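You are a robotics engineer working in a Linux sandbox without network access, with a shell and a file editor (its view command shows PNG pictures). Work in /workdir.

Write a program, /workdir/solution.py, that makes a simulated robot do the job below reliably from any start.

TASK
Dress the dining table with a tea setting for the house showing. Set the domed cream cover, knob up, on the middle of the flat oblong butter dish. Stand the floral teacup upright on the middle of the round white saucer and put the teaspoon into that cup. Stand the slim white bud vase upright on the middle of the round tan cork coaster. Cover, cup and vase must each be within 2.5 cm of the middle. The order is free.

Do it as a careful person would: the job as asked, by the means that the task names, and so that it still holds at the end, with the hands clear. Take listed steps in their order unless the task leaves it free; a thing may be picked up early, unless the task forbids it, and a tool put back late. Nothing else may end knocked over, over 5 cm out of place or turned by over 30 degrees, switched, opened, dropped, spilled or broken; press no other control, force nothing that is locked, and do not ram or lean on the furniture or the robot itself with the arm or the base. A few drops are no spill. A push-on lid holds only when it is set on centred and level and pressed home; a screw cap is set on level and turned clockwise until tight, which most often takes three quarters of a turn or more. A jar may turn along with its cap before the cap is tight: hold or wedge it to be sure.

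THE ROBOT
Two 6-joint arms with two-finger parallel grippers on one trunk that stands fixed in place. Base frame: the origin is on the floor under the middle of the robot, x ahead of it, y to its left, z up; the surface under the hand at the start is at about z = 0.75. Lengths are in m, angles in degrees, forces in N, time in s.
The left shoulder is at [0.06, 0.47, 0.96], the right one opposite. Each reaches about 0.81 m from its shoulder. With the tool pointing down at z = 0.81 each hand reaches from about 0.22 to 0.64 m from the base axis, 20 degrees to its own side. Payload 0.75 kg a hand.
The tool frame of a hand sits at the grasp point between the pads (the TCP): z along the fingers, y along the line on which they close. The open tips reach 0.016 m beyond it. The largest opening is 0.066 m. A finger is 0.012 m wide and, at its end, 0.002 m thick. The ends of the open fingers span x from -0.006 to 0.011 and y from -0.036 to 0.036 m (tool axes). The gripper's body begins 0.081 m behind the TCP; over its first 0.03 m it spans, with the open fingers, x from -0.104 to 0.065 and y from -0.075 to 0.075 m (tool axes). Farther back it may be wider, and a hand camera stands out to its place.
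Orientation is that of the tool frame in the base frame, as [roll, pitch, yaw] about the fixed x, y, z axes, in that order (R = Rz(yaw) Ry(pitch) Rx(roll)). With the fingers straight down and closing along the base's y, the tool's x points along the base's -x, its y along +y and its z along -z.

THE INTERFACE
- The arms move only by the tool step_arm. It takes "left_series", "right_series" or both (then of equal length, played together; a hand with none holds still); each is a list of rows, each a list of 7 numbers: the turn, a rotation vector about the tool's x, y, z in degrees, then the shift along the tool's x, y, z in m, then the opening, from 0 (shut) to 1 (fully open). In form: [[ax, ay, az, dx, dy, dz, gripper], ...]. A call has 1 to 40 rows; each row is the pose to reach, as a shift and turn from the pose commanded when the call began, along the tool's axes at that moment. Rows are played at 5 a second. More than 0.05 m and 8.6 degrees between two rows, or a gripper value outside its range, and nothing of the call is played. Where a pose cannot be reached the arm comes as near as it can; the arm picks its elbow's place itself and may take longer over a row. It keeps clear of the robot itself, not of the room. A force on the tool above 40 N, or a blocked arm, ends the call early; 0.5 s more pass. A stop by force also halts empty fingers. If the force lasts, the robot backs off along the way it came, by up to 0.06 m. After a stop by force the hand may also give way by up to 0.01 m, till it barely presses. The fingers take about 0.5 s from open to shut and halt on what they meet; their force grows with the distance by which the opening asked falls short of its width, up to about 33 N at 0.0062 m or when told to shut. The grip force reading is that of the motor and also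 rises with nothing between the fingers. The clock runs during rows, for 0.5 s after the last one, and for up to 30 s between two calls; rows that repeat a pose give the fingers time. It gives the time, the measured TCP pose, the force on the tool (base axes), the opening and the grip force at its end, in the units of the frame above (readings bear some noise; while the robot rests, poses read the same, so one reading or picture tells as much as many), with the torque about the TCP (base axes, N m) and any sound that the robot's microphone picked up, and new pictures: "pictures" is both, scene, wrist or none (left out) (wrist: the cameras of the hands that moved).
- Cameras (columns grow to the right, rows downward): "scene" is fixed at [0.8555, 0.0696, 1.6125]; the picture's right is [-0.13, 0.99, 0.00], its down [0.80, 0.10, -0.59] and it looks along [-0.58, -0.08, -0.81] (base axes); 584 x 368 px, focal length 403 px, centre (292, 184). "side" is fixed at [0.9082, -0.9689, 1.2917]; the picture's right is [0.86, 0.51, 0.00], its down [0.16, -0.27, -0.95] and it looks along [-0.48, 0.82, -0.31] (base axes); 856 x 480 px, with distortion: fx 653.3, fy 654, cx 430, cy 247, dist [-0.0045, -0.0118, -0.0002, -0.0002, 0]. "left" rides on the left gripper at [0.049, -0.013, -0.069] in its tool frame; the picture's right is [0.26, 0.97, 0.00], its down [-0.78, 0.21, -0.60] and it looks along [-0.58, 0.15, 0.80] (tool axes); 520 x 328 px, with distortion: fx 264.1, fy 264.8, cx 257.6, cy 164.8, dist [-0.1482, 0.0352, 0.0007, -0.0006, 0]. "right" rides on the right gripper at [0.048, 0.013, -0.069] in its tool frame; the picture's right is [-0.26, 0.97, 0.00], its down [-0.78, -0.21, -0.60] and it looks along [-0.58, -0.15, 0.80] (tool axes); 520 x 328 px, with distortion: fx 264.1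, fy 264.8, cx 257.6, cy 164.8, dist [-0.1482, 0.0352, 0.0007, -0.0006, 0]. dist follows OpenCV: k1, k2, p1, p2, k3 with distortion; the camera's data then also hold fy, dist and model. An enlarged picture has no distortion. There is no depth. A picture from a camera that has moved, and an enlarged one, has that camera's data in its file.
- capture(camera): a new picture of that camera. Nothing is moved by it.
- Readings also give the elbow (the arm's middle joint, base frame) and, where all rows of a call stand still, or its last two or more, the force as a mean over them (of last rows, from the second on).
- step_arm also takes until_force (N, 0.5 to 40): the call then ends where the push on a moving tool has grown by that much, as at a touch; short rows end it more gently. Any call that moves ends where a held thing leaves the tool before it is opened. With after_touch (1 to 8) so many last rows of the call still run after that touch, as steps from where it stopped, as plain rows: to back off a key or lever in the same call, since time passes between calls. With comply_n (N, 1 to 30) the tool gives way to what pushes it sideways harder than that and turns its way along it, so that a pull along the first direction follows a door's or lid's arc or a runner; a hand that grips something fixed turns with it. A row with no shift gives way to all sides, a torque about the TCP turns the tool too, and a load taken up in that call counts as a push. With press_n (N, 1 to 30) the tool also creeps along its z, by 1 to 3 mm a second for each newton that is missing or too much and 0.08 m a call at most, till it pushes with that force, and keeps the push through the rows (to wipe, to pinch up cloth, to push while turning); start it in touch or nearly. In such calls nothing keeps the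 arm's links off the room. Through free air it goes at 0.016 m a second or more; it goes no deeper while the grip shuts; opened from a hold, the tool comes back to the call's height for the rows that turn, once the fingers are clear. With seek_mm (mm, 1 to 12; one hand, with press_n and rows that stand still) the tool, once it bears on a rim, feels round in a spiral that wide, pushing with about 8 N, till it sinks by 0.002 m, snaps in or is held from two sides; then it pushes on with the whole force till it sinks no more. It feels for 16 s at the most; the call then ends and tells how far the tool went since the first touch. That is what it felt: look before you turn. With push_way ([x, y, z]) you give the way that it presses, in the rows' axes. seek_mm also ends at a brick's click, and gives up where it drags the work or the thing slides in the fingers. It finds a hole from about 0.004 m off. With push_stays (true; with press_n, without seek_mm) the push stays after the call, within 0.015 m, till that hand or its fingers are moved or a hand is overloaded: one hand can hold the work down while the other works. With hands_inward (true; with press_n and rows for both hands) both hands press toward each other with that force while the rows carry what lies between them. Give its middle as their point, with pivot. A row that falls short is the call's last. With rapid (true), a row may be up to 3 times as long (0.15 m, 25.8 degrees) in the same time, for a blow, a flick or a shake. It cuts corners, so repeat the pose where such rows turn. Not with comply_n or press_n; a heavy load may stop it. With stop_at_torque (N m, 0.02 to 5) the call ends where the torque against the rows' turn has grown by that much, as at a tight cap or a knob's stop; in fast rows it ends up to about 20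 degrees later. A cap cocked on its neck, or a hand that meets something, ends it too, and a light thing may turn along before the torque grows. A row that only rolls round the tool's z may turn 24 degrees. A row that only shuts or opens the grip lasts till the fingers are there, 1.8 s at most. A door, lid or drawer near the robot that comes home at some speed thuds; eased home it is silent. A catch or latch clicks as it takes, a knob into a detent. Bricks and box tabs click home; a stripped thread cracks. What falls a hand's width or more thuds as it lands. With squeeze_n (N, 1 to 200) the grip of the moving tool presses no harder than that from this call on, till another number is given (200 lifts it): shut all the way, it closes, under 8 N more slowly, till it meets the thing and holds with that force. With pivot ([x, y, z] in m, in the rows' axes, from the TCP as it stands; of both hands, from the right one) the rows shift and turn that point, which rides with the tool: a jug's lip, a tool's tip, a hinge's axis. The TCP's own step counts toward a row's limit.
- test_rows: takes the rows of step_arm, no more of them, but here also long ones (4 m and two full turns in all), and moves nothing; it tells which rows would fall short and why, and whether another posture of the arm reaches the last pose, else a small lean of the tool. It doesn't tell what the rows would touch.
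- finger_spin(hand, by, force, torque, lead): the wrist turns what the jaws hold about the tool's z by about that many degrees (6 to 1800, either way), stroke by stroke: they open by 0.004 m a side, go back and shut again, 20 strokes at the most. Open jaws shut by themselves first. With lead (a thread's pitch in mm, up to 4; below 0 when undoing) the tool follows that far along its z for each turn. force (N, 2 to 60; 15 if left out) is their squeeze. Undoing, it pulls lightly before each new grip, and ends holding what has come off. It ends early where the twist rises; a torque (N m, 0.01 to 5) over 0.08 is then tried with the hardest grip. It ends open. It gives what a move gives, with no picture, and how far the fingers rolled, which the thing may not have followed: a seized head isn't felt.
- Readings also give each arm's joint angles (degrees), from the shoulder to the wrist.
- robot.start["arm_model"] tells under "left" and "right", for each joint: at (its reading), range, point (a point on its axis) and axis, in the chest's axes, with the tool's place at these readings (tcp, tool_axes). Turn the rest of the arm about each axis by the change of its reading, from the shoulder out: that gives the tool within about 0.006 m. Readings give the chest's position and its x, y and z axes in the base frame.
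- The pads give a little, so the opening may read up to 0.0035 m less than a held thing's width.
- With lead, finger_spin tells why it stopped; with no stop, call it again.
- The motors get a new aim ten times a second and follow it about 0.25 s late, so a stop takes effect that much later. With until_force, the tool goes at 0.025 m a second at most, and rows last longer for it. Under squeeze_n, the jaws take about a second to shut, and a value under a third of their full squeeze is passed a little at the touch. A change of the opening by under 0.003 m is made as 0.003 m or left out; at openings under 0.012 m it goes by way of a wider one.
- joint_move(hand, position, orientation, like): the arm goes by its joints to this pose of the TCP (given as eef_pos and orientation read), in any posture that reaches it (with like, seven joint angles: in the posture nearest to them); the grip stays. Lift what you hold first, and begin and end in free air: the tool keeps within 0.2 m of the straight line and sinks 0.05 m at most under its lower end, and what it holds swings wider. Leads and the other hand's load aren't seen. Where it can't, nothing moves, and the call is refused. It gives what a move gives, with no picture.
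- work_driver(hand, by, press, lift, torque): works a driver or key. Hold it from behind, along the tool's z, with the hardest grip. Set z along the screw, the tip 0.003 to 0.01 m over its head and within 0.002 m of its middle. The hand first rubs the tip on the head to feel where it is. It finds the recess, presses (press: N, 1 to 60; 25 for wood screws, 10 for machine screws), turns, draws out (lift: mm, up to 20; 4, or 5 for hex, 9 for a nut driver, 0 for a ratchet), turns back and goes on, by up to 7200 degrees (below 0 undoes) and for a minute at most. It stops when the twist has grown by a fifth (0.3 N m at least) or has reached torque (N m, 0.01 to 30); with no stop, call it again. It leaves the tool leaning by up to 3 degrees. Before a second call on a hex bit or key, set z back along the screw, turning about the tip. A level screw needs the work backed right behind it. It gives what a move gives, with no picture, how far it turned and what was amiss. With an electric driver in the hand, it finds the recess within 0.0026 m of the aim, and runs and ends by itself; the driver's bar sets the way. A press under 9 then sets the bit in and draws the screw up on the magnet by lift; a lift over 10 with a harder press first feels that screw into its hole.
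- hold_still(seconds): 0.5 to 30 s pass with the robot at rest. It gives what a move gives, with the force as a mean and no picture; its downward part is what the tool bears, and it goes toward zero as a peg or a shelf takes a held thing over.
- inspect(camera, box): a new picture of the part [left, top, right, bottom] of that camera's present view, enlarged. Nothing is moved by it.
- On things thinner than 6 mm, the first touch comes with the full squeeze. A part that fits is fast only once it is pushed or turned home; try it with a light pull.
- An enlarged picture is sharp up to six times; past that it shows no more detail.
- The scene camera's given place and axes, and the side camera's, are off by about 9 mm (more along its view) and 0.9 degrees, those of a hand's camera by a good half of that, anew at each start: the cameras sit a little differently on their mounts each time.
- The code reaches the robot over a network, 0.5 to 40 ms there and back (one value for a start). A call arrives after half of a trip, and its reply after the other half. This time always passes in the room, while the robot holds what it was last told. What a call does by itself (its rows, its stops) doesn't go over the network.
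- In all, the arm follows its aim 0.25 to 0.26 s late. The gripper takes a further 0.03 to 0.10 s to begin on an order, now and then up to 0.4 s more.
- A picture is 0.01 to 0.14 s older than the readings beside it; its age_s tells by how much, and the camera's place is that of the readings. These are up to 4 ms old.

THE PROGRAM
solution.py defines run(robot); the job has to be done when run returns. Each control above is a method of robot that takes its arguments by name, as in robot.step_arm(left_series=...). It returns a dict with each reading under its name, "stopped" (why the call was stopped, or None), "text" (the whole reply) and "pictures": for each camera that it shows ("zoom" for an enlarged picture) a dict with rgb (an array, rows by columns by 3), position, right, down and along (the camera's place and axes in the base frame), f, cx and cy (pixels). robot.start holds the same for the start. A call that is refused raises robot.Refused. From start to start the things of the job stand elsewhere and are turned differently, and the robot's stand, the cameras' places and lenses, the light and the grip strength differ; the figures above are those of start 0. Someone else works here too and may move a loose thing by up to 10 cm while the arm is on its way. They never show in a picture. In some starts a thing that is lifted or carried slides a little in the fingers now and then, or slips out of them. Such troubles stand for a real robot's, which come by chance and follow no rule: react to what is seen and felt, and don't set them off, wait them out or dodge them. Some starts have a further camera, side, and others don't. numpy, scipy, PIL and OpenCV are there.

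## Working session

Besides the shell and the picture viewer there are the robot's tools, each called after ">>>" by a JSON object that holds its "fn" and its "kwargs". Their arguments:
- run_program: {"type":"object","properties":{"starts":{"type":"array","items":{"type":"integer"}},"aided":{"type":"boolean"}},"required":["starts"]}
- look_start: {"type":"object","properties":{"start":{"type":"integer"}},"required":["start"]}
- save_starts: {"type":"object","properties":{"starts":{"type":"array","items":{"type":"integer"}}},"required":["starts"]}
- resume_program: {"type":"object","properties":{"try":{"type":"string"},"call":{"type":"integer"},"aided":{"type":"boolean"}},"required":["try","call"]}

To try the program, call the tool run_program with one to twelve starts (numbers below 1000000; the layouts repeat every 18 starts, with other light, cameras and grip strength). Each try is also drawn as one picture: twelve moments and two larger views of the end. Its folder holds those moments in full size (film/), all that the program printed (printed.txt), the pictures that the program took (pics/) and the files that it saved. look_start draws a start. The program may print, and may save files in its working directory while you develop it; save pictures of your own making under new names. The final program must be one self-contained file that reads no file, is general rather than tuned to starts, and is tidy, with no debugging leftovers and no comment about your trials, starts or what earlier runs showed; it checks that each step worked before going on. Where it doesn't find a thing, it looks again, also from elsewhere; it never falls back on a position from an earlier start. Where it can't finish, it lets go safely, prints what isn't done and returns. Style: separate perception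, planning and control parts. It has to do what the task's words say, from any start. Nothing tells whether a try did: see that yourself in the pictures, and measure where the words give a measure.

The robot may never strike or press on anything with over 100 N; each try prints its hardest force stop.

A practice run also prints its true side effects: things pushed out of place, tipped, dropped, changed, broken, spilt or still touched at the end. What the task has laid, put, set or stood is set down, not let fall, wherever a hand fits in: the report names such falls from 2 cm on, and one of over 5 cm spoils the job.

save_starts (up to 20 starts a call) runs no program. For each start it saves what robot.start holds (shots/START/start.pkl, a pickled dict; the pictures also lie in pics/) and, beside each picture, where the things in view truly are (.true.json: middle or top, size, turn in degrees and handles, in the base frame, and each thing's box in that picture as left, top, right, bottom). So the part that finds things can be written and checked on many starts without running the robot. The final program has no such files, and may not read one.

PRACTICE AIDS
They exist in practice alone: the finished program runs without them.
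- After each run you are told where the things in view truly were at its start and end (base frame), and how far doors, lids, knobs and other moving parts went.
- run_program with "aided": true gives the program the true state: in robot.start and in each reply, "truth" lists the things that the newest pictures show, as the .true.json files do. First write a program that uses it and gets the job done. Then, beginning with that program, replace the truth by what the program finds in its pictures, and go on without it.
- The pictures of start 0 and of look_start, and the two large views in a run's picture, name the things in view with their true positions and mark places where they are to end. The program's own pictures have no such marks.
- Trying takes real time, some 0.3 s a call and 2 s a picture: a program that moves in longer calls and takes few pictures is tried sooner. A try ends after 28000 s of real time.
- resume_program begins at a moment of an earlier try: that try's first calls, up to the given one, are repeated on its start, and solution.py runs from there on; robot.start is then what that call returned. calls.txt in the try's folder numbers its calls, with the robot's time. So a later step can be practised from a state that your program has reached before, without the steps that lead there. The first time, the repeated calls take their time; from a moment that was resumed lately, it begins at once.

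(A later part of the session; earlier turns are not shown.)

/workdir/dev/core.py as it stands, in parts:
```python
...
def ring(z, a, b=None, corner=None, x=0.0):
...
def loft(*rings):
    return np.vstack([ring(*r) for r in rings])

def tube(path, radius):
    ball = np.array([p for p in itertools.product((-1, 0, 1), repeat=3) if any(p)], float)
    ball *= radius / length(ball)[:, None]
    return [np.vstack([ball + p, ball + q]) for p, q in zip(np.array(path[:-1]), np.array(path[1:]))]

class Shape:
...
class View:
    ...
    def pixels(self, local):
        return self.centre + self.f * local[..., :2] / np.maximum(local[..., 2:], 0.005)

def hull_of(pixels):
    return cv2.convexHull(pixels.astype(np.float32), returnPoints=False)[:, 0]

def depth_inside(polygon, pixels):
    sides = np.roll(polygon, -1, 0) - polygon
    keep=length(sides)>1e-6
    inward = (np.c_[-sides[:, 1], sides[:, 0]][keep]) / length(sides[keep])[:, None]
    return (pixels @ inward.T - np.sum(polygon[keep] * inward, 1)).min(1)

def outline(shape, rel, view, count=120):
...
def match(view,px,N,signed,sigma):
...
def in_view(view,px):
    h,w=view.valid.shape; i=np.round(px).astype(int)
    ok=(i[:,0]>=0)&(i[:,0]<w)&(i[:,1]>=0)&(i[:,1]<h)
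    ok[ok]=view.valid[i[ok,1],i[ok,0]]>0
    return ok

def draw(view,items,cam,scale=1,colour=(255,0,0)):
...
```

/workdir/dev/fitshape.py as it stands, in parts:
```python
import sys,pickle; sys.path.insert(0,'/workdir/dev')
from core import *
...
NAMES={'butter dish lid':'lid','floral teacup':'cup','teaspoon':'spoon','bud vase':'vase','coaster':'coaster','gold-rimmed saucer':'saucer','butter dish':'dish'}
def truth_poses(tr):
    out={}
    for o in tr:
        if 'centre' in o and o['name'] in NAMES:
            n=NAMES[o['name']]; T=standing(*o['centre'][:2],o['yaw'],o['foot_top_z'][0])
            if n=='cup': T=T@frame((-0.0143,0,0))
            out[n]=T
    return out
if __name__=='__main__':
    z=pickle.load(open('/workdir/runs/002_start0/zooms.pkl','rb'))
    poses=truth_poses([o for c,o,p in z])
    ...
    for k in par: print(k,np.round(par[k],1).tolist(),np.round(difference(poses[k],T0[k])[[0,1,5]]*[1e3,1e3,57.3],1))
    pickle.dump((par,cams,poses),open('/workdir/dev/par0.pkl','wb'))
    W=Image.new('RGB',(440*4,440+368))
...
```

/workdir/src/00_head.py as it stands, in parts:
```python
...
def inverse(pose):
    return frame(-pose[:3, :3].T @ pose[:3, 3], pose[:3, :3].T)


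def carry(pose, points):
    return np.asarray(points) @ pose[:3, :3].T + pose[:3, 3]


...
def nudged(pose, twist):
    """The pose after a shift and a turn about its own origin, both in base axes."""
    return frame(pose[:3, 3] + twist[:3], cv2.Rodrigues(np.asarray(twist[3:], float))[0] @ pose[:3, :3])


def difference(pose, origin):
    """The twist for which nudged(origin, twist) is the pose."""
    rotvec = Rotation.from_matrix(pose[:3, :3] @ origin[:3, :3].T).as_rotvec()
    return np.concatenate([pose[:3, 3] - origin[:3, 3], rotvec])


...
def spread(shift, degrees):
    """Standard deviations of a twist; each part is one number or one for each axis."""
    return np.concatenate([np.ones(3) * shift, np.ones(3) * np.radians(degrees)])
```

View /tmp/a.png

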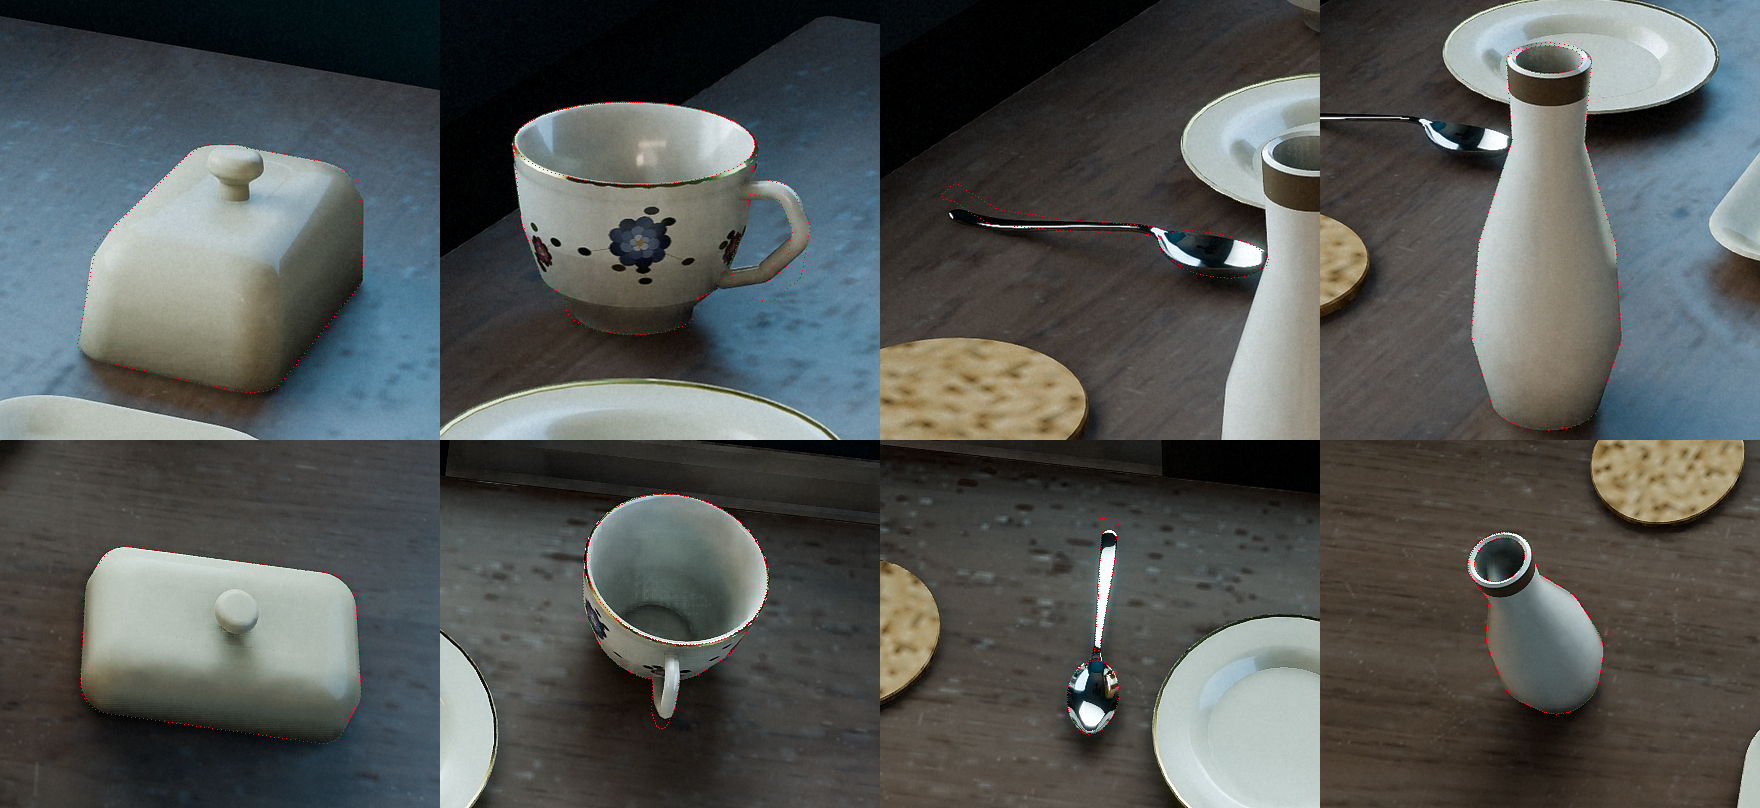

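```bash
cd /workdir; cat > solution.py <<'EOF'
import pickle, numpy as np
def run(robot):
    out=[]
    things=robot.start['truth']
    for cam in ['scene','side']:
        p=robot.start['pictures'][cam]
        for o in things:
            if 'centre' not in o: continue
            d=np.array(o['centre'])-p['position']
            z=d@p['along']; u=p['cx']+p['f']*(d@p['right'])/z; v=p['cy']+p['f']*(d@p['down'])/z
            h=p['f']*max(o['size'])*0.45/z+10
            try:
                q=robot.inspect(camera=cam,box=[int(u-h),int(v-h),int(u+h),int(v+h)])
            except robot.Refused as e:
                continue
            out.append((cam,o,q['pictures']['zoom']))
    pickle.dump(out,open('zooms.pkl','wb'))
EOF
```

```text
(no output)
```

>>> {"fn": "run_program", "kwargs": {"starts": [3,4,9,11,12], "aided": true}}

```text
start 3: the program ran to its end; ended at 1 s after 14 calls; force stops 0; side effects: none; picture: runs/004_start3/film.png
truly, at the start (base frame, m): butter dish lid middle [0.529, 0.281, 0.787], turned 90.0 degrees; butter dish top [0.54, 0.031, 0.756], turned 90.0 degrees; floral teacup middle [0.329, 0.23, 0.783], turned 0.0 degrees; saucer top [0.378, 0.059, 0.755], turned -3.0 degrees; teaspoon middle [0.37, -0.049, 0.757], turned 0.0 degrees; bud vase middle [0.472, -0.234, 0.825], turned -177.0 degrees; coaster top [0.27, -0.177, 0.756], turned 97.0 degrees; coaster middle [0.27, -0.177, 0.753], turned 97.0 degrees; gold-rimmed saucer middle [0.378, 0.059, 0.759], turned -3.0 degrees; butter dish middle [0.54, 0.031, 0.758], turned 90.0 degrees
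truly, at the end (base frame, m): butter dish lid middle [0.529, 0.281, 0.787], turned 90.0 degrees; butter dish top [0.54, 0.031, 0.756], turned 90.0 degrees; floral teacup middle [0.329, 0.23, 0.783], turned 0.0 degrees; saucer top [0.378, 0.059, 0.755], turned -3.0 degrees; teaspoon middle [0.37, -0.049, 0.757], turned 0.0 degrees; bud vase middle [0.472, -0.234, 0.825], turned -177.0 degrees; coaster top [0.27, -0.177, 0.756], turned 97.0 degrees; coaster middle [0.27, -0.177, 0.753], turned 97.0 degrees; gold-rimmed saucer middle [0.378, 0.059, 0.759], turned -3.0 degrees; butter dish middle [0.54, 0.031, 0.758], turned 90.0 degrees

start 4: the program ran to its end; ended at 1 s after 14 calls; force stops 0; side effects: none; picture: runs/004_start4/film.png
truly, at the start (base frame, m): butter dish lid middle [0.524, 0.231, 0.787], turned 90.0 degrees; butter dish top [0.59, 0.04, 0.756], turned 90.0 degrees; floral teacup middle [0.35, 0.291, 0.783], turned 0.0 degrees; saucer top [0.36, 0.097, 0.755], turned 178.0 degrees; teaspoon middle [0.378, -0.053, 0.757], turned 180.0 degrees; bud vase middle [0.512, -0.23, 0.825], turned -20.0 degrees; coaster top [0.312, -0.139, 0.756], turned -102.0 degrees; coaster middle [0.312, -0.139, 0.753], turned -102.0 degrees; gold-rimmed saucer middle [0.36, 0.097, 0.759], turned 178.0 degrees; butter dish middle [0.59, 0.04, 0.758], turned 90.0 degrees
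truly, at the end (base frame, m): butter dish lid middle [0.524, 0.231, 0.787], turned 90.0 degrees; butter dish top [0.59, 0.04, 0.756], turned 90.0 degrees; floral teacup middle [0.35, 0.291, 0.783], turned 0.0 degrees; saucer top [0.36, 0.097, 0.755], turned 178.0 degrees; teaspoon middle [0.378, -0.053, 0.757], turned 180.0 degrees; bud vase middle [0.512, -0.23, 0.825], turned -20.0 degrees; coaster top [0.312, -0.139, 0.756], turned -102.0 degrees; coaster middle [0.312, -0.139, 0.753], turned -102.0 degrees; gold-rimmed saucer middle [0.36, 0.097, 0.759], turned 178.0 degrees; butter dish middle [0.59, 0.04, 0.758], turned 90.0 degrees

start 9: the program ran to its end; ended at 0 s after 14 calls; force stops 0; side effects: none; picture: runs/004_start9/film.png
truly, at the start (base frame, m): butter dish lid middle [0.705, 0.13, 0.787], turned 90.0 degrees; butter dish top [0.59, -0.042, 0.756], turned 90.0 degrees; floral teacup middle [0.428, 0.163, 0.783], turned 0.0 degrees; saucer top [0.44, -0.012, 0.755], turned 0.0 degrees; teaspoon middle [0.321, -0.168, 0.757], turned 109.0 degrees; bud vase middle [0.587, -0.192, 0.825], turned 31.0 degrees; coaster top [0.444, -0.235, 0.756], turned 34.0 degrees; coaster middle [0.444, -0.235, 0.753], turned 34.0 degrees; gold-rimmed saucer middle [0.44, -0.012, 0.759], turned 0.0 degrees; butter dish middle [0.59, -0.042, 0.758], turned 90.0 degrees
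truly, at the end (base frame, m): butter dish lid middle [0.705, 0.13, 0.787], turned 90.0 degrees; butter dish top [0.59, -0.042, 0.756], turned 90.0 degrees; floral teacup middle [0.428, 0.163, 0.783], turned 0.0 degrees; saucer top [0.44, -0.012, 0.755], turned 0.0 degrees; teaspoon middle [0.321, -0.168, 0.757], turned 109.0 degrees; bud vase middle [0.587, -0.192, 0.825], turned 31.0 degrees; coaster top [0.444, -0.235, 0.756], turned 34.0 degrees; coaster middle [0.444, -0.235, 0.753], turned 34.0 degrees; gold-rimmed saucer middle [0.44, -0.012, 0.759], turned 0.0 degrees; butter dish middle [0.59, -0.042, 0.758], turned 90.0 degrees

start 11: the program ran to its end; ended at 0 s after 14 calls; force stops 0; side effects: none; picture: runs/004_start11/film.png
truly, at the start (base frame, m): butter dish lid middle [0.562, 0.286, 0.787], turned 90.0 degrees; butter dish top [0.59, -0.02, 0.756], turned 90.0 degrees; floral teacup middle [0.332, 0.23, 0.783], turned 0.0 degrees; saucer top [0.338, 0.027, 0.755], turned 65.0 degrees; teaspoon middle [0.42, -0.1, 0.757], turned 0.0 degrees; bud vase middle [0.508, -0.289, 0.825], turned 77.0 degrees; coaster top [0.379, -0.3, 0.756], turned -12.0 degrees; gold-rimmed saucer middle [0.338, 0.027, 0.759], turned 65.0 degrees; coaster middle [0.379, -0.3, 0.753], turned -12.0 degrees; butter dish middle [0.59, -0.02, 0.758], turned 90.0 degrees
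truly, at the end (base frame, m): butter dish lid middle [0.562, 0.286, 0.787], turned 90.0 degrees; butter dish top [0.59, -0.02, 0.756], turned 90.0 degrees; floral teacup middle [0.332, 0.23, 0.783], turned 0.0 degrees; saucer top [0.338, 0.027, 0.755], turned 65.0 degrees; teaspoon middle [0.42, -0.1, 0.757], turned 0.0 degrees; bud vase middle [0.508, -0.289, 0.825], turned 77.0 degrees; coaster top [0.379, -0.3, 0.756], turned -12.0 degrees; gold-rimmed saucer middle [0.338, 0.027, 0.759], turned 65.0 degrees; coaster middle [0.379, -0.3, 0.753], turned -12.0 degrees; butter dish middle [0.59, -0.02, 0.758], turned 90.0 degrees

start 12: the program ran to its end; ended at 0 s after 14 calls; force stops 0; side effects: none; picture: runs/004_start12/film.png
truly, at the start (base frame, m): butter dish lid middle [0.54, 0.31, 0.787], turned 90.0 degrees; butter dish top [0.582, 0.119, 0.756], turned 83.0 degrees; floral teacup middle [0.331, 0.404, 0.783], turned 0.0 degrees; saucer top [0.39, 0.156, 0.755], turned 0.0 degrees; teaspoon middle [0.331, 0.035, 0.757], turned -179.0 degrees; bud vase middle [0.565, -0.044, 0.825], turned -167.0 degrees; coaster top [0.362, -0.072, 0.756], turned 150.0 degrees; coaster middle [0.362, -0.072, 0.753], turned 150.0 degrees; gold-rimmed saucer middle [0.39, 0.156, 0.759], turned 0.0 degrees; butter dish middle [0.582, 0.119, 0.758], turned 83.0 degrees
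truly, at the end (base frame, m): butter dish lid middle [0.54, 0.31, 0.787], turned 90.0 degrees; butter dish top [0.582, 0.119, 0.756], turned 83.0 degrees; floral teacup middle [0.331, 0.404, 0.783], turned 0.0 degrees; saucer top [0.39, 0.156, 0.755], turned 0.0 degrees; teaspoon middle [0.331, 0.035, 0.757], turned -179.0 degrees; bud vase middle [0.565, -0.044, 0.825], turned -167.0 degrees; coaster top [0.362, -0.072, 0.756], turned 150.0 degrees; coaster middle [0.362, -0.072, 0.753], turned 150.0 degrees; gold-rimmed saucer middle [0.39, 0.156, 0.759], turned 0.0 degrees; butter dish middle [0.582, 0.119, 0.758], turned 83.0 degrees
```

```bash
cd /workdir; cat > dev/rect.py <<'EOF'
import sys,pickle; sys.path.insert(0,'/workdir/dev')
from fitshape import *
def rectify(v,cam,T,xr,zr,ppm,axis=0):
    xs=np.arange(xr[0],xr[1],1/ppm); zs=np.arange(zr[1],zr[0],-1/ppm)
    X,Z=np.meshgrid(xs,zs); P=np.zeros(X.shape+(3,)); P[...,axis]=X/1000; P[...,2]=Z/1000
    px=v.pixels(carry(inverse(cam)@T,P)).astype(np.float32)
    im=cv2.remap(v.rgb,px,None,cv2.INTER_CUBIC); im=(255*(im/255.)**0.6).astype(np.uint8)
    for x in range(int(np.ceil(xr[0]/10))*10,xr[1],10):
        u=int((x-xr[0])*ppm); im[::4,u]=(255,255,0); cv2.putText(im,str(x),(u-8,10),0,0.35,(255,0,0))
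    for z in range(int(np.ceil((zr[0]+1)/10))*10,zr[1],10):
        u=int((zr[1]-z)*ppm); im[u,::4]=(255,255,0); cv2.putText(im,str(z),(0,u),0,0.35,(255,0,0))
    return im
if __name__=='__main__':
    par,cams,poses=pickle.load(open('/workdir/dev/par0.pkl','rb'))
    z=pickle.load(open('/workdir/runs/002_start0/zooms.pkl','rb'))
    V={(c,NAMES[o['name']]):View(p) for c,o,p in z}
    W=Image.new('RGB',(1500,800))
    W.paste(Image.fromarray(rectify(V['side','cup'],cams['side'],poses['cup'],(-52,80),(-10,82),5)),(0,0))
    W.paste(Image.fromarray(rectify(V['side','spoon'],cams['side'],poses['spoon'],(-78,78),(-10,24),8)),(0,480))
    W.paste(Image.fromarray(rectify(V['side','lid'],cams['side'],poses['lid'],(-30,30),(40,85),10,axis=1)),(700,0))
    W.save('/tmp/a.png')
    W=Image.new('RGB',(400*4,300*3)); j=0
    for s in (3,4,9,11,12):
        for c,o,p in pickle.load(open(f'/workdir/runs/004_start{s}/zooms.pkl','rb')):
            if o['name']=='teaspoon':
                im=Image.fromarray(p['rgb']); w,h=im.size; im=im.crop((w//2-h*2//3,0,w//2+h*2//3,h)).resize((400,300)); W.paste(im,(j%4*400,j//4*300)); j+=1
    W.save('/tmp/b.png')
EOF
python3 dev/rect.py
```

```text
(no output)
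```

View /tmp/a.png

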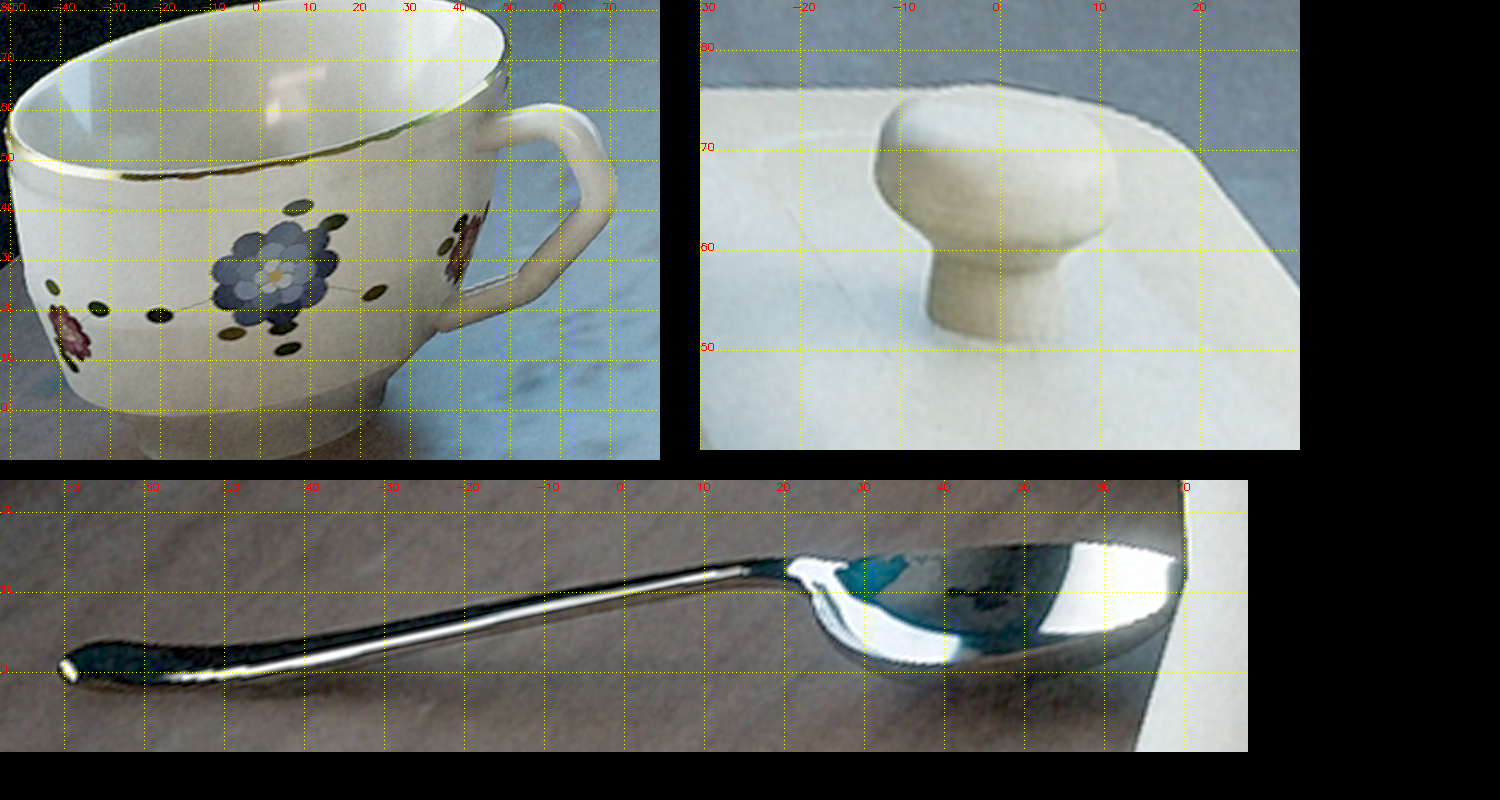

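View /tmp/b.png

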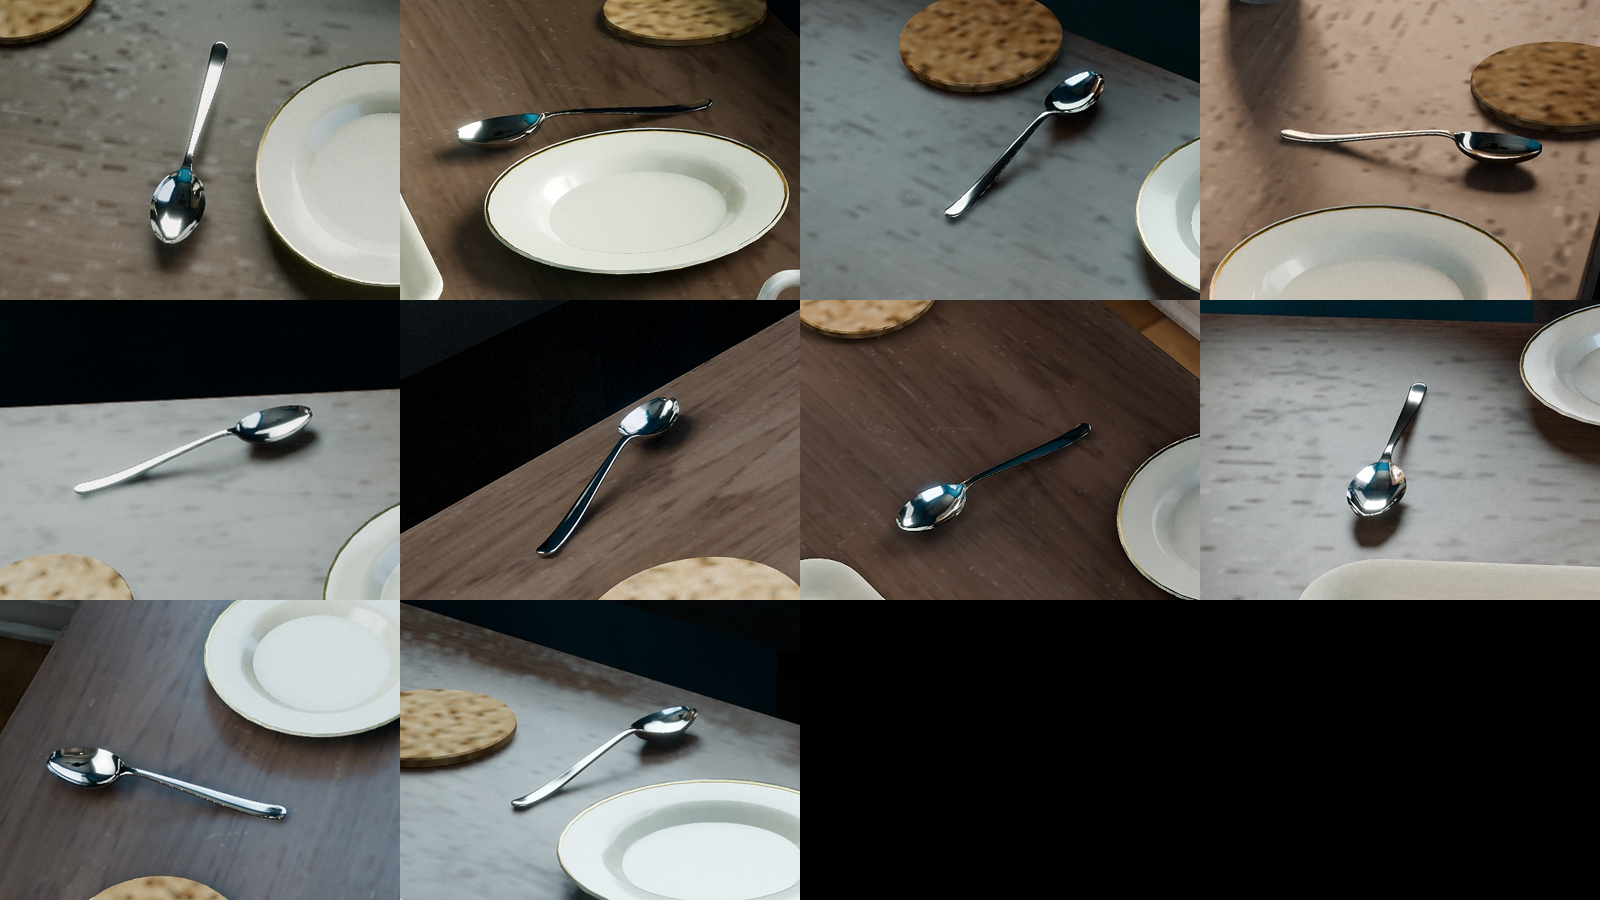

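```bash
cd /workdir; cat > dev/fitshape2.py <<'EOF'
import sys,pickle; sys.path.insert(0,'/workdir/dev')
from core import *
from fitshape import NAMES,truth_poses
from PIL import Image
def mk(name,p):
    if name=='lid': return Shape([loft((0,75,43,p[0]),(p[1],p[2],p[3],p[0]),(p[4],p[5],p[6],p[7])),loft((p[4],6),(p[8],5.5)),loft((p[8],5.5),(p[9],p[10]),(p[11],p[10]-1),(74.5,p[12]))])
    if name=='dish': return Shape([loft((0,p[0],p[1],p[2]),(p[3],95,60,p[4]),(16,95,60,p[4]))])
    if name=='saucer': return Shape([loft((0,p[0]),(p[1],p[2]),(p[3],p[2]))])
    if name=='coaster': return Shape([loft((0,p[0]),(5,p[0]),(6,p[1]))])
    if name=='vase': return Shape([loft((0,p[0]),(p[1],p[2]),(p[3],p[4]),(p[5],p[6])),loft((p[5],p[6]),(149,p[7]),(150,p[7]-1))],[ring(150,p[8])])
    if name=='cup': return Shape([loft((0,p[0]),(p[1],p[0])),loft((p[1],p[0]),(p[2],p[3]),(p[4],p[5]),(66,p[6]))]+tube([(42,0,p[7]),(p[8],0,p[9]),(p[10],0,p[11]),(p[12],0,p[13]),(p[14],0,p[15]),(36,0,p[16])],p[17]),[ring(66,p[6])])
    if name=='spoon':
        def sec(x,w,z,t=1.1): return [(x,y,z+d) for y in(-w,w) for d in(-t,t)]
        h=[sec(-70,p[0],p[1]),sec(-66,p[2],p[1]-0.5),sec(-50,p[3],p[4]),sec(-20,p[5],p[6]),sec(18,p[7],p[8]),sec(26,p[7]+1,p[8]-1)]
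        t=np.radians(np.arange(0,360,15)); c,s=np.cos(t),np.sin(t)
        bowl=np.vstack([np.c_[70-p[9]+k*p[9]*c,k*p[10]*s*(1-p[11]/100*c),z+k*p[13]*c] for k,z in((1,p[12]),(0.7,p[12]*0.4),(0.3,p[14]))])
        return Shape([np.vstack(a+b) for a,b in zip(h[:-1],h[1:])]+[bowl],bright=False)
P0=dict(lid=[15,42,72,40,54,63,31,12,62,66,11,71,6],dish=[73,44,15,14,24],saucer=[40,16,72,18],coaster=[50,49],
 vase=[22,30,30,70,27,115,14,16.5,12.8],cup=[23,7,15,34,38,42,44,55,57,58,65,53,68,42,54,25,19,3.2],spoon=[3,2,5,4.5,1.3,3.3,6,2,13,23,14.3,7,10,0,0.6])
if __name__=='__main__':
    runs=['002_start0']+[f'004_start{s}' for s in (3,4,9,11,12)]
    views=[];poses={};cams={};given={}
    for r in runs:
        z=pickle.load(open(f'/workdir/runs/{r}/zooms.pkl','rb'))
        for k,T in truth_poses([o for c,o,p in z]).items(): poses[r,k]=T
        for c,o,p in z: v=View(p); views.append((r,c,NAMES[o['name']],v)); cams[r,c]=given[r,c]=v.given
    par={k:np.array(v,float) for k,v in P0.items()}
    off={};n=0
    for k in par: off[k]=n; n+=len(par[k])
    for k in cams: off[k]=n; n+=6
    for k in poses: off[k]=n; n+=3
    T0=dict(poses)
    for it,sigma in enumerate([20]*5+[10]*5+[4]*4+[2]*4+[1.5]*4):
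        H=np.zeros((n,n));b=np.zeros(n);res={k:[] for k in par}
        shapes={k:mk(k,par[k]) for k in par}
        var={k:[mk(k,par[k]+0.02*e) for e in np.eye(len(par[k]))] for k in par}
        for r,c,name,v in views:
            C=cams[r,c];T=poses[r,name]; rel=inverse(C)@T
            P,N,rim=outline(shapes[name],rel,v,200); px=v.pixels(carry(rel,P)); ok=in_view(v,px)
            for o in par:
                ro=inverse(C)@poses[r,o]
                if o!=name and ro[2,3]<rel[2,3]:
                    for part in shapes[o].parts:
                        q=v.pixels(carry(ro,part)); ok&=depth_inside(q[hull_of(q)],px)<-3
            P,N,rim,px=P[ok],N[ok],rim[ok],px[ok]
            if len(P)<5: continue
            d,w=match(v,px,N,~rim&shapes[name].bright,sigma)
            w=w/(1+(d/sigma)**2)
            if name=='spoon' and it<10: w*=0.1
            J=np.zeros((len(P),n))
            for k in range(6):
                e=np.zeros(6);e[k]=1e-5
                J[:,off[r,c]+k]=np.sum((v.pixels(carry(inverse(nudged(C,e))@T,P))-px)*N,1)/1e-5
            for j,k in enumerate((0,1,5)):
                e=np.zeros(6);e[k]=1e-5
                J[:,off[r,name]+j]=np.sum((v.pixels(carry(inverse(C)@nudged(T,e),P))-px)*N,1)/1e-5
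            if it>=14:
              def support(sh):
                  return np.array([(v.pixels(carry(rel,part))@N.T).max(0) for part in sh.parts+sh.rims])
              s0=support(shapes[name]); npart=len(shapes[name].parts)
              D=abs(s0-np.sum(px*N,1))
              for k,part in enumerate(shapes[name].parts+shapes[name].rims):
                  q=v.pixels(carry(rel,part)); D[k]+=abs(depth_inside(q[hull_of(q)],px))+5*(rim!=(k>=npart))
              which=D.argmin(0); ii=np.arange(len(P))
              for k,sh in enumerate(var[name]): J[:,off[name]+k]=(support(sh)-s0)[which,ii]/0.02
            H+=J.T@(J*w[:,None]); b+=J.T@(w*d); res[name].append(np.median(abs(d)))
        for k in cams:
            s=spread(0.009,0.9); i=off[k]; H[i:i+6,i:i+6]+=np.diag(s**-2)*9; b[i:i+6]-=difference(cams[k],given[k])/s**2*9
        for k in par:
            i=off[k];m=len(par[k]); H[i:i+m,i:i+m]+=np.eye(m)*10.0; b[i:i+m]-=(par[k]-P0[k])*10
        for k in poses:
            i=off[k]; s=np.array([.0004,.0004,.006]); H[i:i+3,i:i+3]+=np.diag(s**-2)*30; b[i:i+3]-=difference(poses[k],T0[k])[[0,1,5]]/s**2*30
        x=np.linalg.solve(H,b)
        for k in cams: cams[k]=nudged(cams[k],x[off[k]:off[k]+6])
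        for k in par: par[k]+=x[off[k]:off[k]+len(par[k])]
        for k in poses: e=np.zeros(6); e[[0,1,5]]=x[off[k]:off[k]+3]; poses[k]=nudged(poses[k],e)
    for k in res: print(k,np.round(res[k],1))
    for c in cams: print(c,np.round(difference(cams[c],given[c])*[1e3,1e3,1e3,57.3,57.3,57.3],1))
    for k in par: print(k,np.round(par[k],1).tolist(),np.round(np.mean([difference(poses[r,k],T0[r,k])[[0,1,5]]*[1e3,1e3,57.3] for r in runs],0),1))
    pickle.dump((par,cams,poses),open('/workdir/dev/par1.pkl','wb'))
    W=Image.new('RGB',(360*5,360*2)); j=0
    for r,c,name,v in views:
        if (r,c,name) in [('004_start3','side',x) for x in('saucer','dish','lid','cup','spoon')]+[('004_start11','scene',x) for x in('saucer','dish','lid','cup','spoon')]:
            im=Image.fromarray(draw(v,[(mk(name,par[name]),poses[r,name])],cams[r,c]))
            w,h=im.size; W.paste(im.crop((w//2-h//2,0,w//2+h//2,h)).resize((360,360),Image.LANCZOS),(j%5*360,j//5*360)); j+=1
    W.save('/tmp/a.png')
EOF
export OMP_NUM_THREADS=1; time python3 dev/fitshape2.py
```

```text
lid [0.3 0.6 0.2 0.3 0.5 0.5 0.4 0.8 0.7]
dish [1.  1.8 1.5 1.2 1.  0.6 0.5 0.9 0.4 0.9]
saucer [1.1 0.7 0.8 0.8 0.9 0.8 1.  0.5 0.8 0.5 0.9 2.3]
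coaster [0.6 0.3 0.5 1.2 0.3 0.4 0.5 0.3 0.4 0.4 0.4]
vase [0.2 0.4 0.4 1.6 0.3 0.6 0.3 0.4 0.3 0.4 0.4 0.7]
cup [0.3 0.4 0.3 0.8 0.3 0.4 0.5 0.3 0.5 0.4 0.4]
spoon [0.7 0.8 0.6 0.7 0.7 1.  0.6 0.8 0.5 0.9 0.5 0.7]
('002_start0', 'scene') [ -0.5  -5.2 -12.3   0.5   0.4   0.2]
('002_start0', 'side') [-4.2  5.7 -1.2  0.   0.2 -0. ]
('004_start3', 'scene') [-4.3  0.3 -4.4  0.4 -0.5  0.2]
('004_start3', 'side') [  4.7   8.4 -14.3  -0.1  -0.1  -0.7]
('004_start4', 'scene') [  4.6  -6.7 -10.2  -0.1   0.1   0.5]
('004_start4', 'side') [-0.7  3.7 -3.8  0.1  0.   0.2]
('004_start9', 'scene') [-14.3   4.7 -21.2   0.1   0.2   0.5]
('004_start9', 'side') [-2.7  3.1  4.5 -0.   0.3  0.2]
('004_start11', 'scene') [ 1.8 -3.1 -8.3 -0.3  0.7 -0.1]
('004_start11', 'side') [ 0.8 -1.9  3.5  0.3 -0.4 -0.3]
('004_start12', 'scene') [ 9.4  7.3  6.1  0.6  0.1 -0.8]
('004_start12', 'side') [1.3 0.4 2.  0.2 0.1 0.2]
lid [17.1, 39.4, 72.9, 40.7, 52.1, 63.8, 33.3, 12.9, 62.0, 66.0, 11.8, 72.0, 6.1] [-0.  0. -0.]
dish [73.3, 44.3, 15.0, 14.3, 31.6] [ 0.1  0.  -0. ]
saucer [40.0, 12.6, 71.3, 14.8] [ 0.1 -0.1  0. ]
coaster [49.7, 47.7] [-0.1 -0.1  0. ]
vase [22.2, 29.7, 29.8, 70.3, 27.0, 115.7, 13.5, 16.6, 12.8] [ 0.1 -0.  -0. ]
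cup [23.3, 7.0, 15.0, 34.6, 38.4, 42.3, 44.3, 55.0, 57.6, 58.3, 65.2, 53.7, 68.0, 41.7, 53.6, 25.2, 19.5, 3.4] [-0.   0.2  0. ]
spoon [1.6, 1.3, 3.8, 4.2, -0.6, 2.3, 6.2, 1.3, 12.6, 23.1, 13.7, 7.1, 9.4, -0.1, 0.3] [-0.1 -0.   0. ]
real	0m21.238s
user	0m19.328s
sys	0m0.712s
```

View /tmp/a.png

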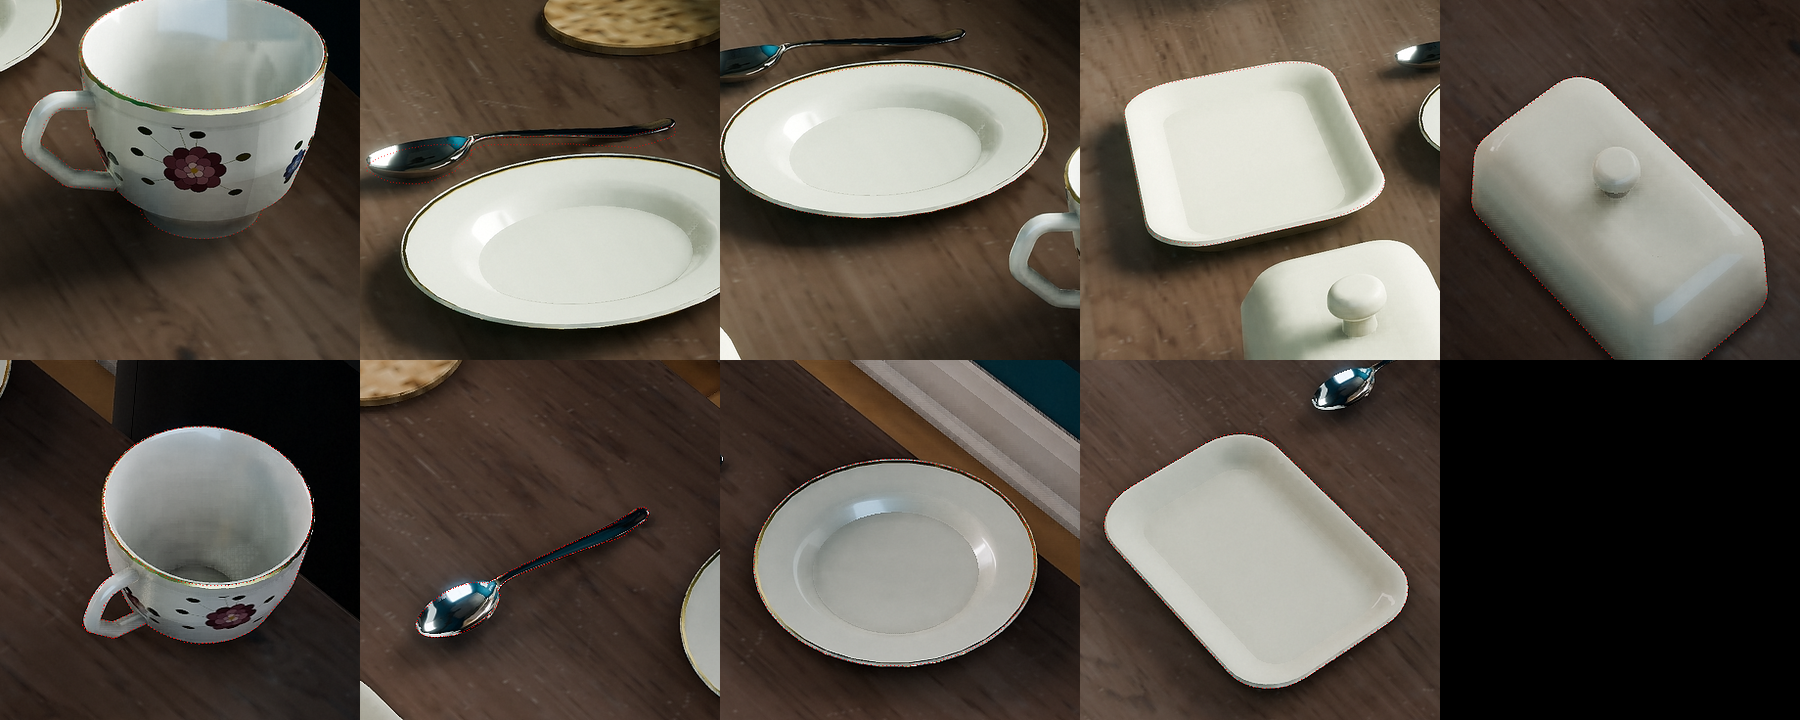

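```bash
cd /workdir; export OMP_NUM_THREADS=1; python3 - <<'EOF'
s=open('dev/fitshape2.py').read()
s=s.replace("loft((0,p[0],p[1],p[2]),(p[3],95,60,p[4]),(16,95,60,p[4]))","loft((p[3],p[0],p[1],p[4]),(p[2],p[0],p[1],p[4]))").replace("dish=[73,44,15,14,24]","dish=[95,60,16,14,28]")
s=s.replace("loft((0,p[0]),(p[1],p[2]),(p[3],p[2]))","loft((p[1],p[2]),(p[3],p[0]))").replace("saucer=[40,16,72,18]","saucer=[71,14,72,16]")
open('dev/fitshape2.py','w').write(s)
EOF
python3 dev/fitshape2.py
python3 -c "
import pickle, numpy as np
from PIL import Image
W=Image.new('RGB',(520*3,328*3))
z=pickle.load(open(f'runs/003_start36/log.pkl','rb'))
D={d['tag']:d for d in z}
for j,(t,h) in enumerate([('open1','right'),('open0.5','right'),('open0','right'),('L1','left'),('L5','left'),('L7','left'),('R1','right'),('R7','right'),('R10','right')]):
    W.paste(Image.fromarray(D[t]['pictures'][h]['rgb']),(j%3*520,j//3*328))
W.save('/tmp/b.png')
"
```

```text
lid [0.3 0.7 0.2 0.3 0.4 0.3 0.4 0.7 0.5]
dish [0.3 0.4 0.4 1.2 0.4 0.6 0.8 0.7 0.6 0.5]
saucer [1.  0.6 1.1 0.5 0.7 0.4 0.5 0.7 0.9 0.9 0.9 0.7]
coaster [0.6 0.3 0.5 1.4 0.4 0.5 0.4 0.3 0.3 0.4 0.4]
vase [0.2 0.4 0.4 1.  0.4 0.5 0.3 0.4 0.2 0.4 0.3 0.6]
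cup [0.3 0.4 0.3 0.6 0.3 0.4 0.5 0.3 0.5 0.4 0.5]
spoon [0.6 0.8 0.5 1.2 0.8 1.  0.7 0.7 0.5 0.9 0.5 0.8]
('002_start0', 'scene') [ -0.1  -4.9 -12.7   0.5   0.4   0.2]
('002_start0', 'side') [-4.4  5.8 -1.6  0.   0.2 -0. ]
('004_start3', 'scene') [-4.3  1.1 -4.9  0.3 -0.4  0.3]
('004_start3', 'side') [  3.1   5.3 -11.4   0.2  -0.3  -0.6]
('004_start4', 'scene') [  4.8  -6.  -11.3  -0.1   0.1   0.5]
('004_start4', 'side') [ 1.8  3.8 -4.5  0.   0.2  0.2]
('004_start9', 'scene') [-12.7   3.7 -22.    0.1   0.3   0.5]
('004_start9', 'side') [-1.9  2.3  4.5  0.   0.3  0.2]
('004_start11', 'scene') [  3.2  -2.6 -10.6  -0.4   0.8  -0.1]
('004_start11', 'side') [ 0.9 -1.1  3.2  0.2 -0.4 -0.2]
('004_start12', 'scene') [ 9.9  7.4  4.7  0.7  0.2 -0.8]
('004_start12', 'side') [1.4 0.1 2.2 0.2 0.1 0.2]
lid [17.1, 39.3, 72.8, 40.6, 52.1, 63.7, 33.1, 12.9, 62.0, 66.0, 11.8, 71.9, 6.0] [ 0.  0. -0.]
dish [94.7, 59.0, 15.0, 13.0, 30.5] [-0.2  0.   0. ]
saucer [68.9, 12.3, 71.4, 15.6] [ 0. -0. -0.]
coaster [49.6, 47.7] [-0.  -0.1  0. ]
vase [22.3, 29.7, 29.9, 70.1, 27.0, 115.3, 13.6, 16.5, 12.8] [ 0.1 -0.1 -0. ]
cup [23.2, 7.0, 15.0, 34.6, 38.3, 42.2, 44.3, 55.0, 57.6, 58.3, 65.3, 53.7, 67.9, 41.6, 53.4, 25.1, 19.7, 3.4] [0.1 0.1 0. ]
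spoon [1.3, 1.5, 3.6, 4.2, -0.8, 2.3, 6.1, 1.3, 12.5, 22.9, 13.7, 7.1, 9.5, -0.2, -0.3] [-0.1 -0.   0. ]
```

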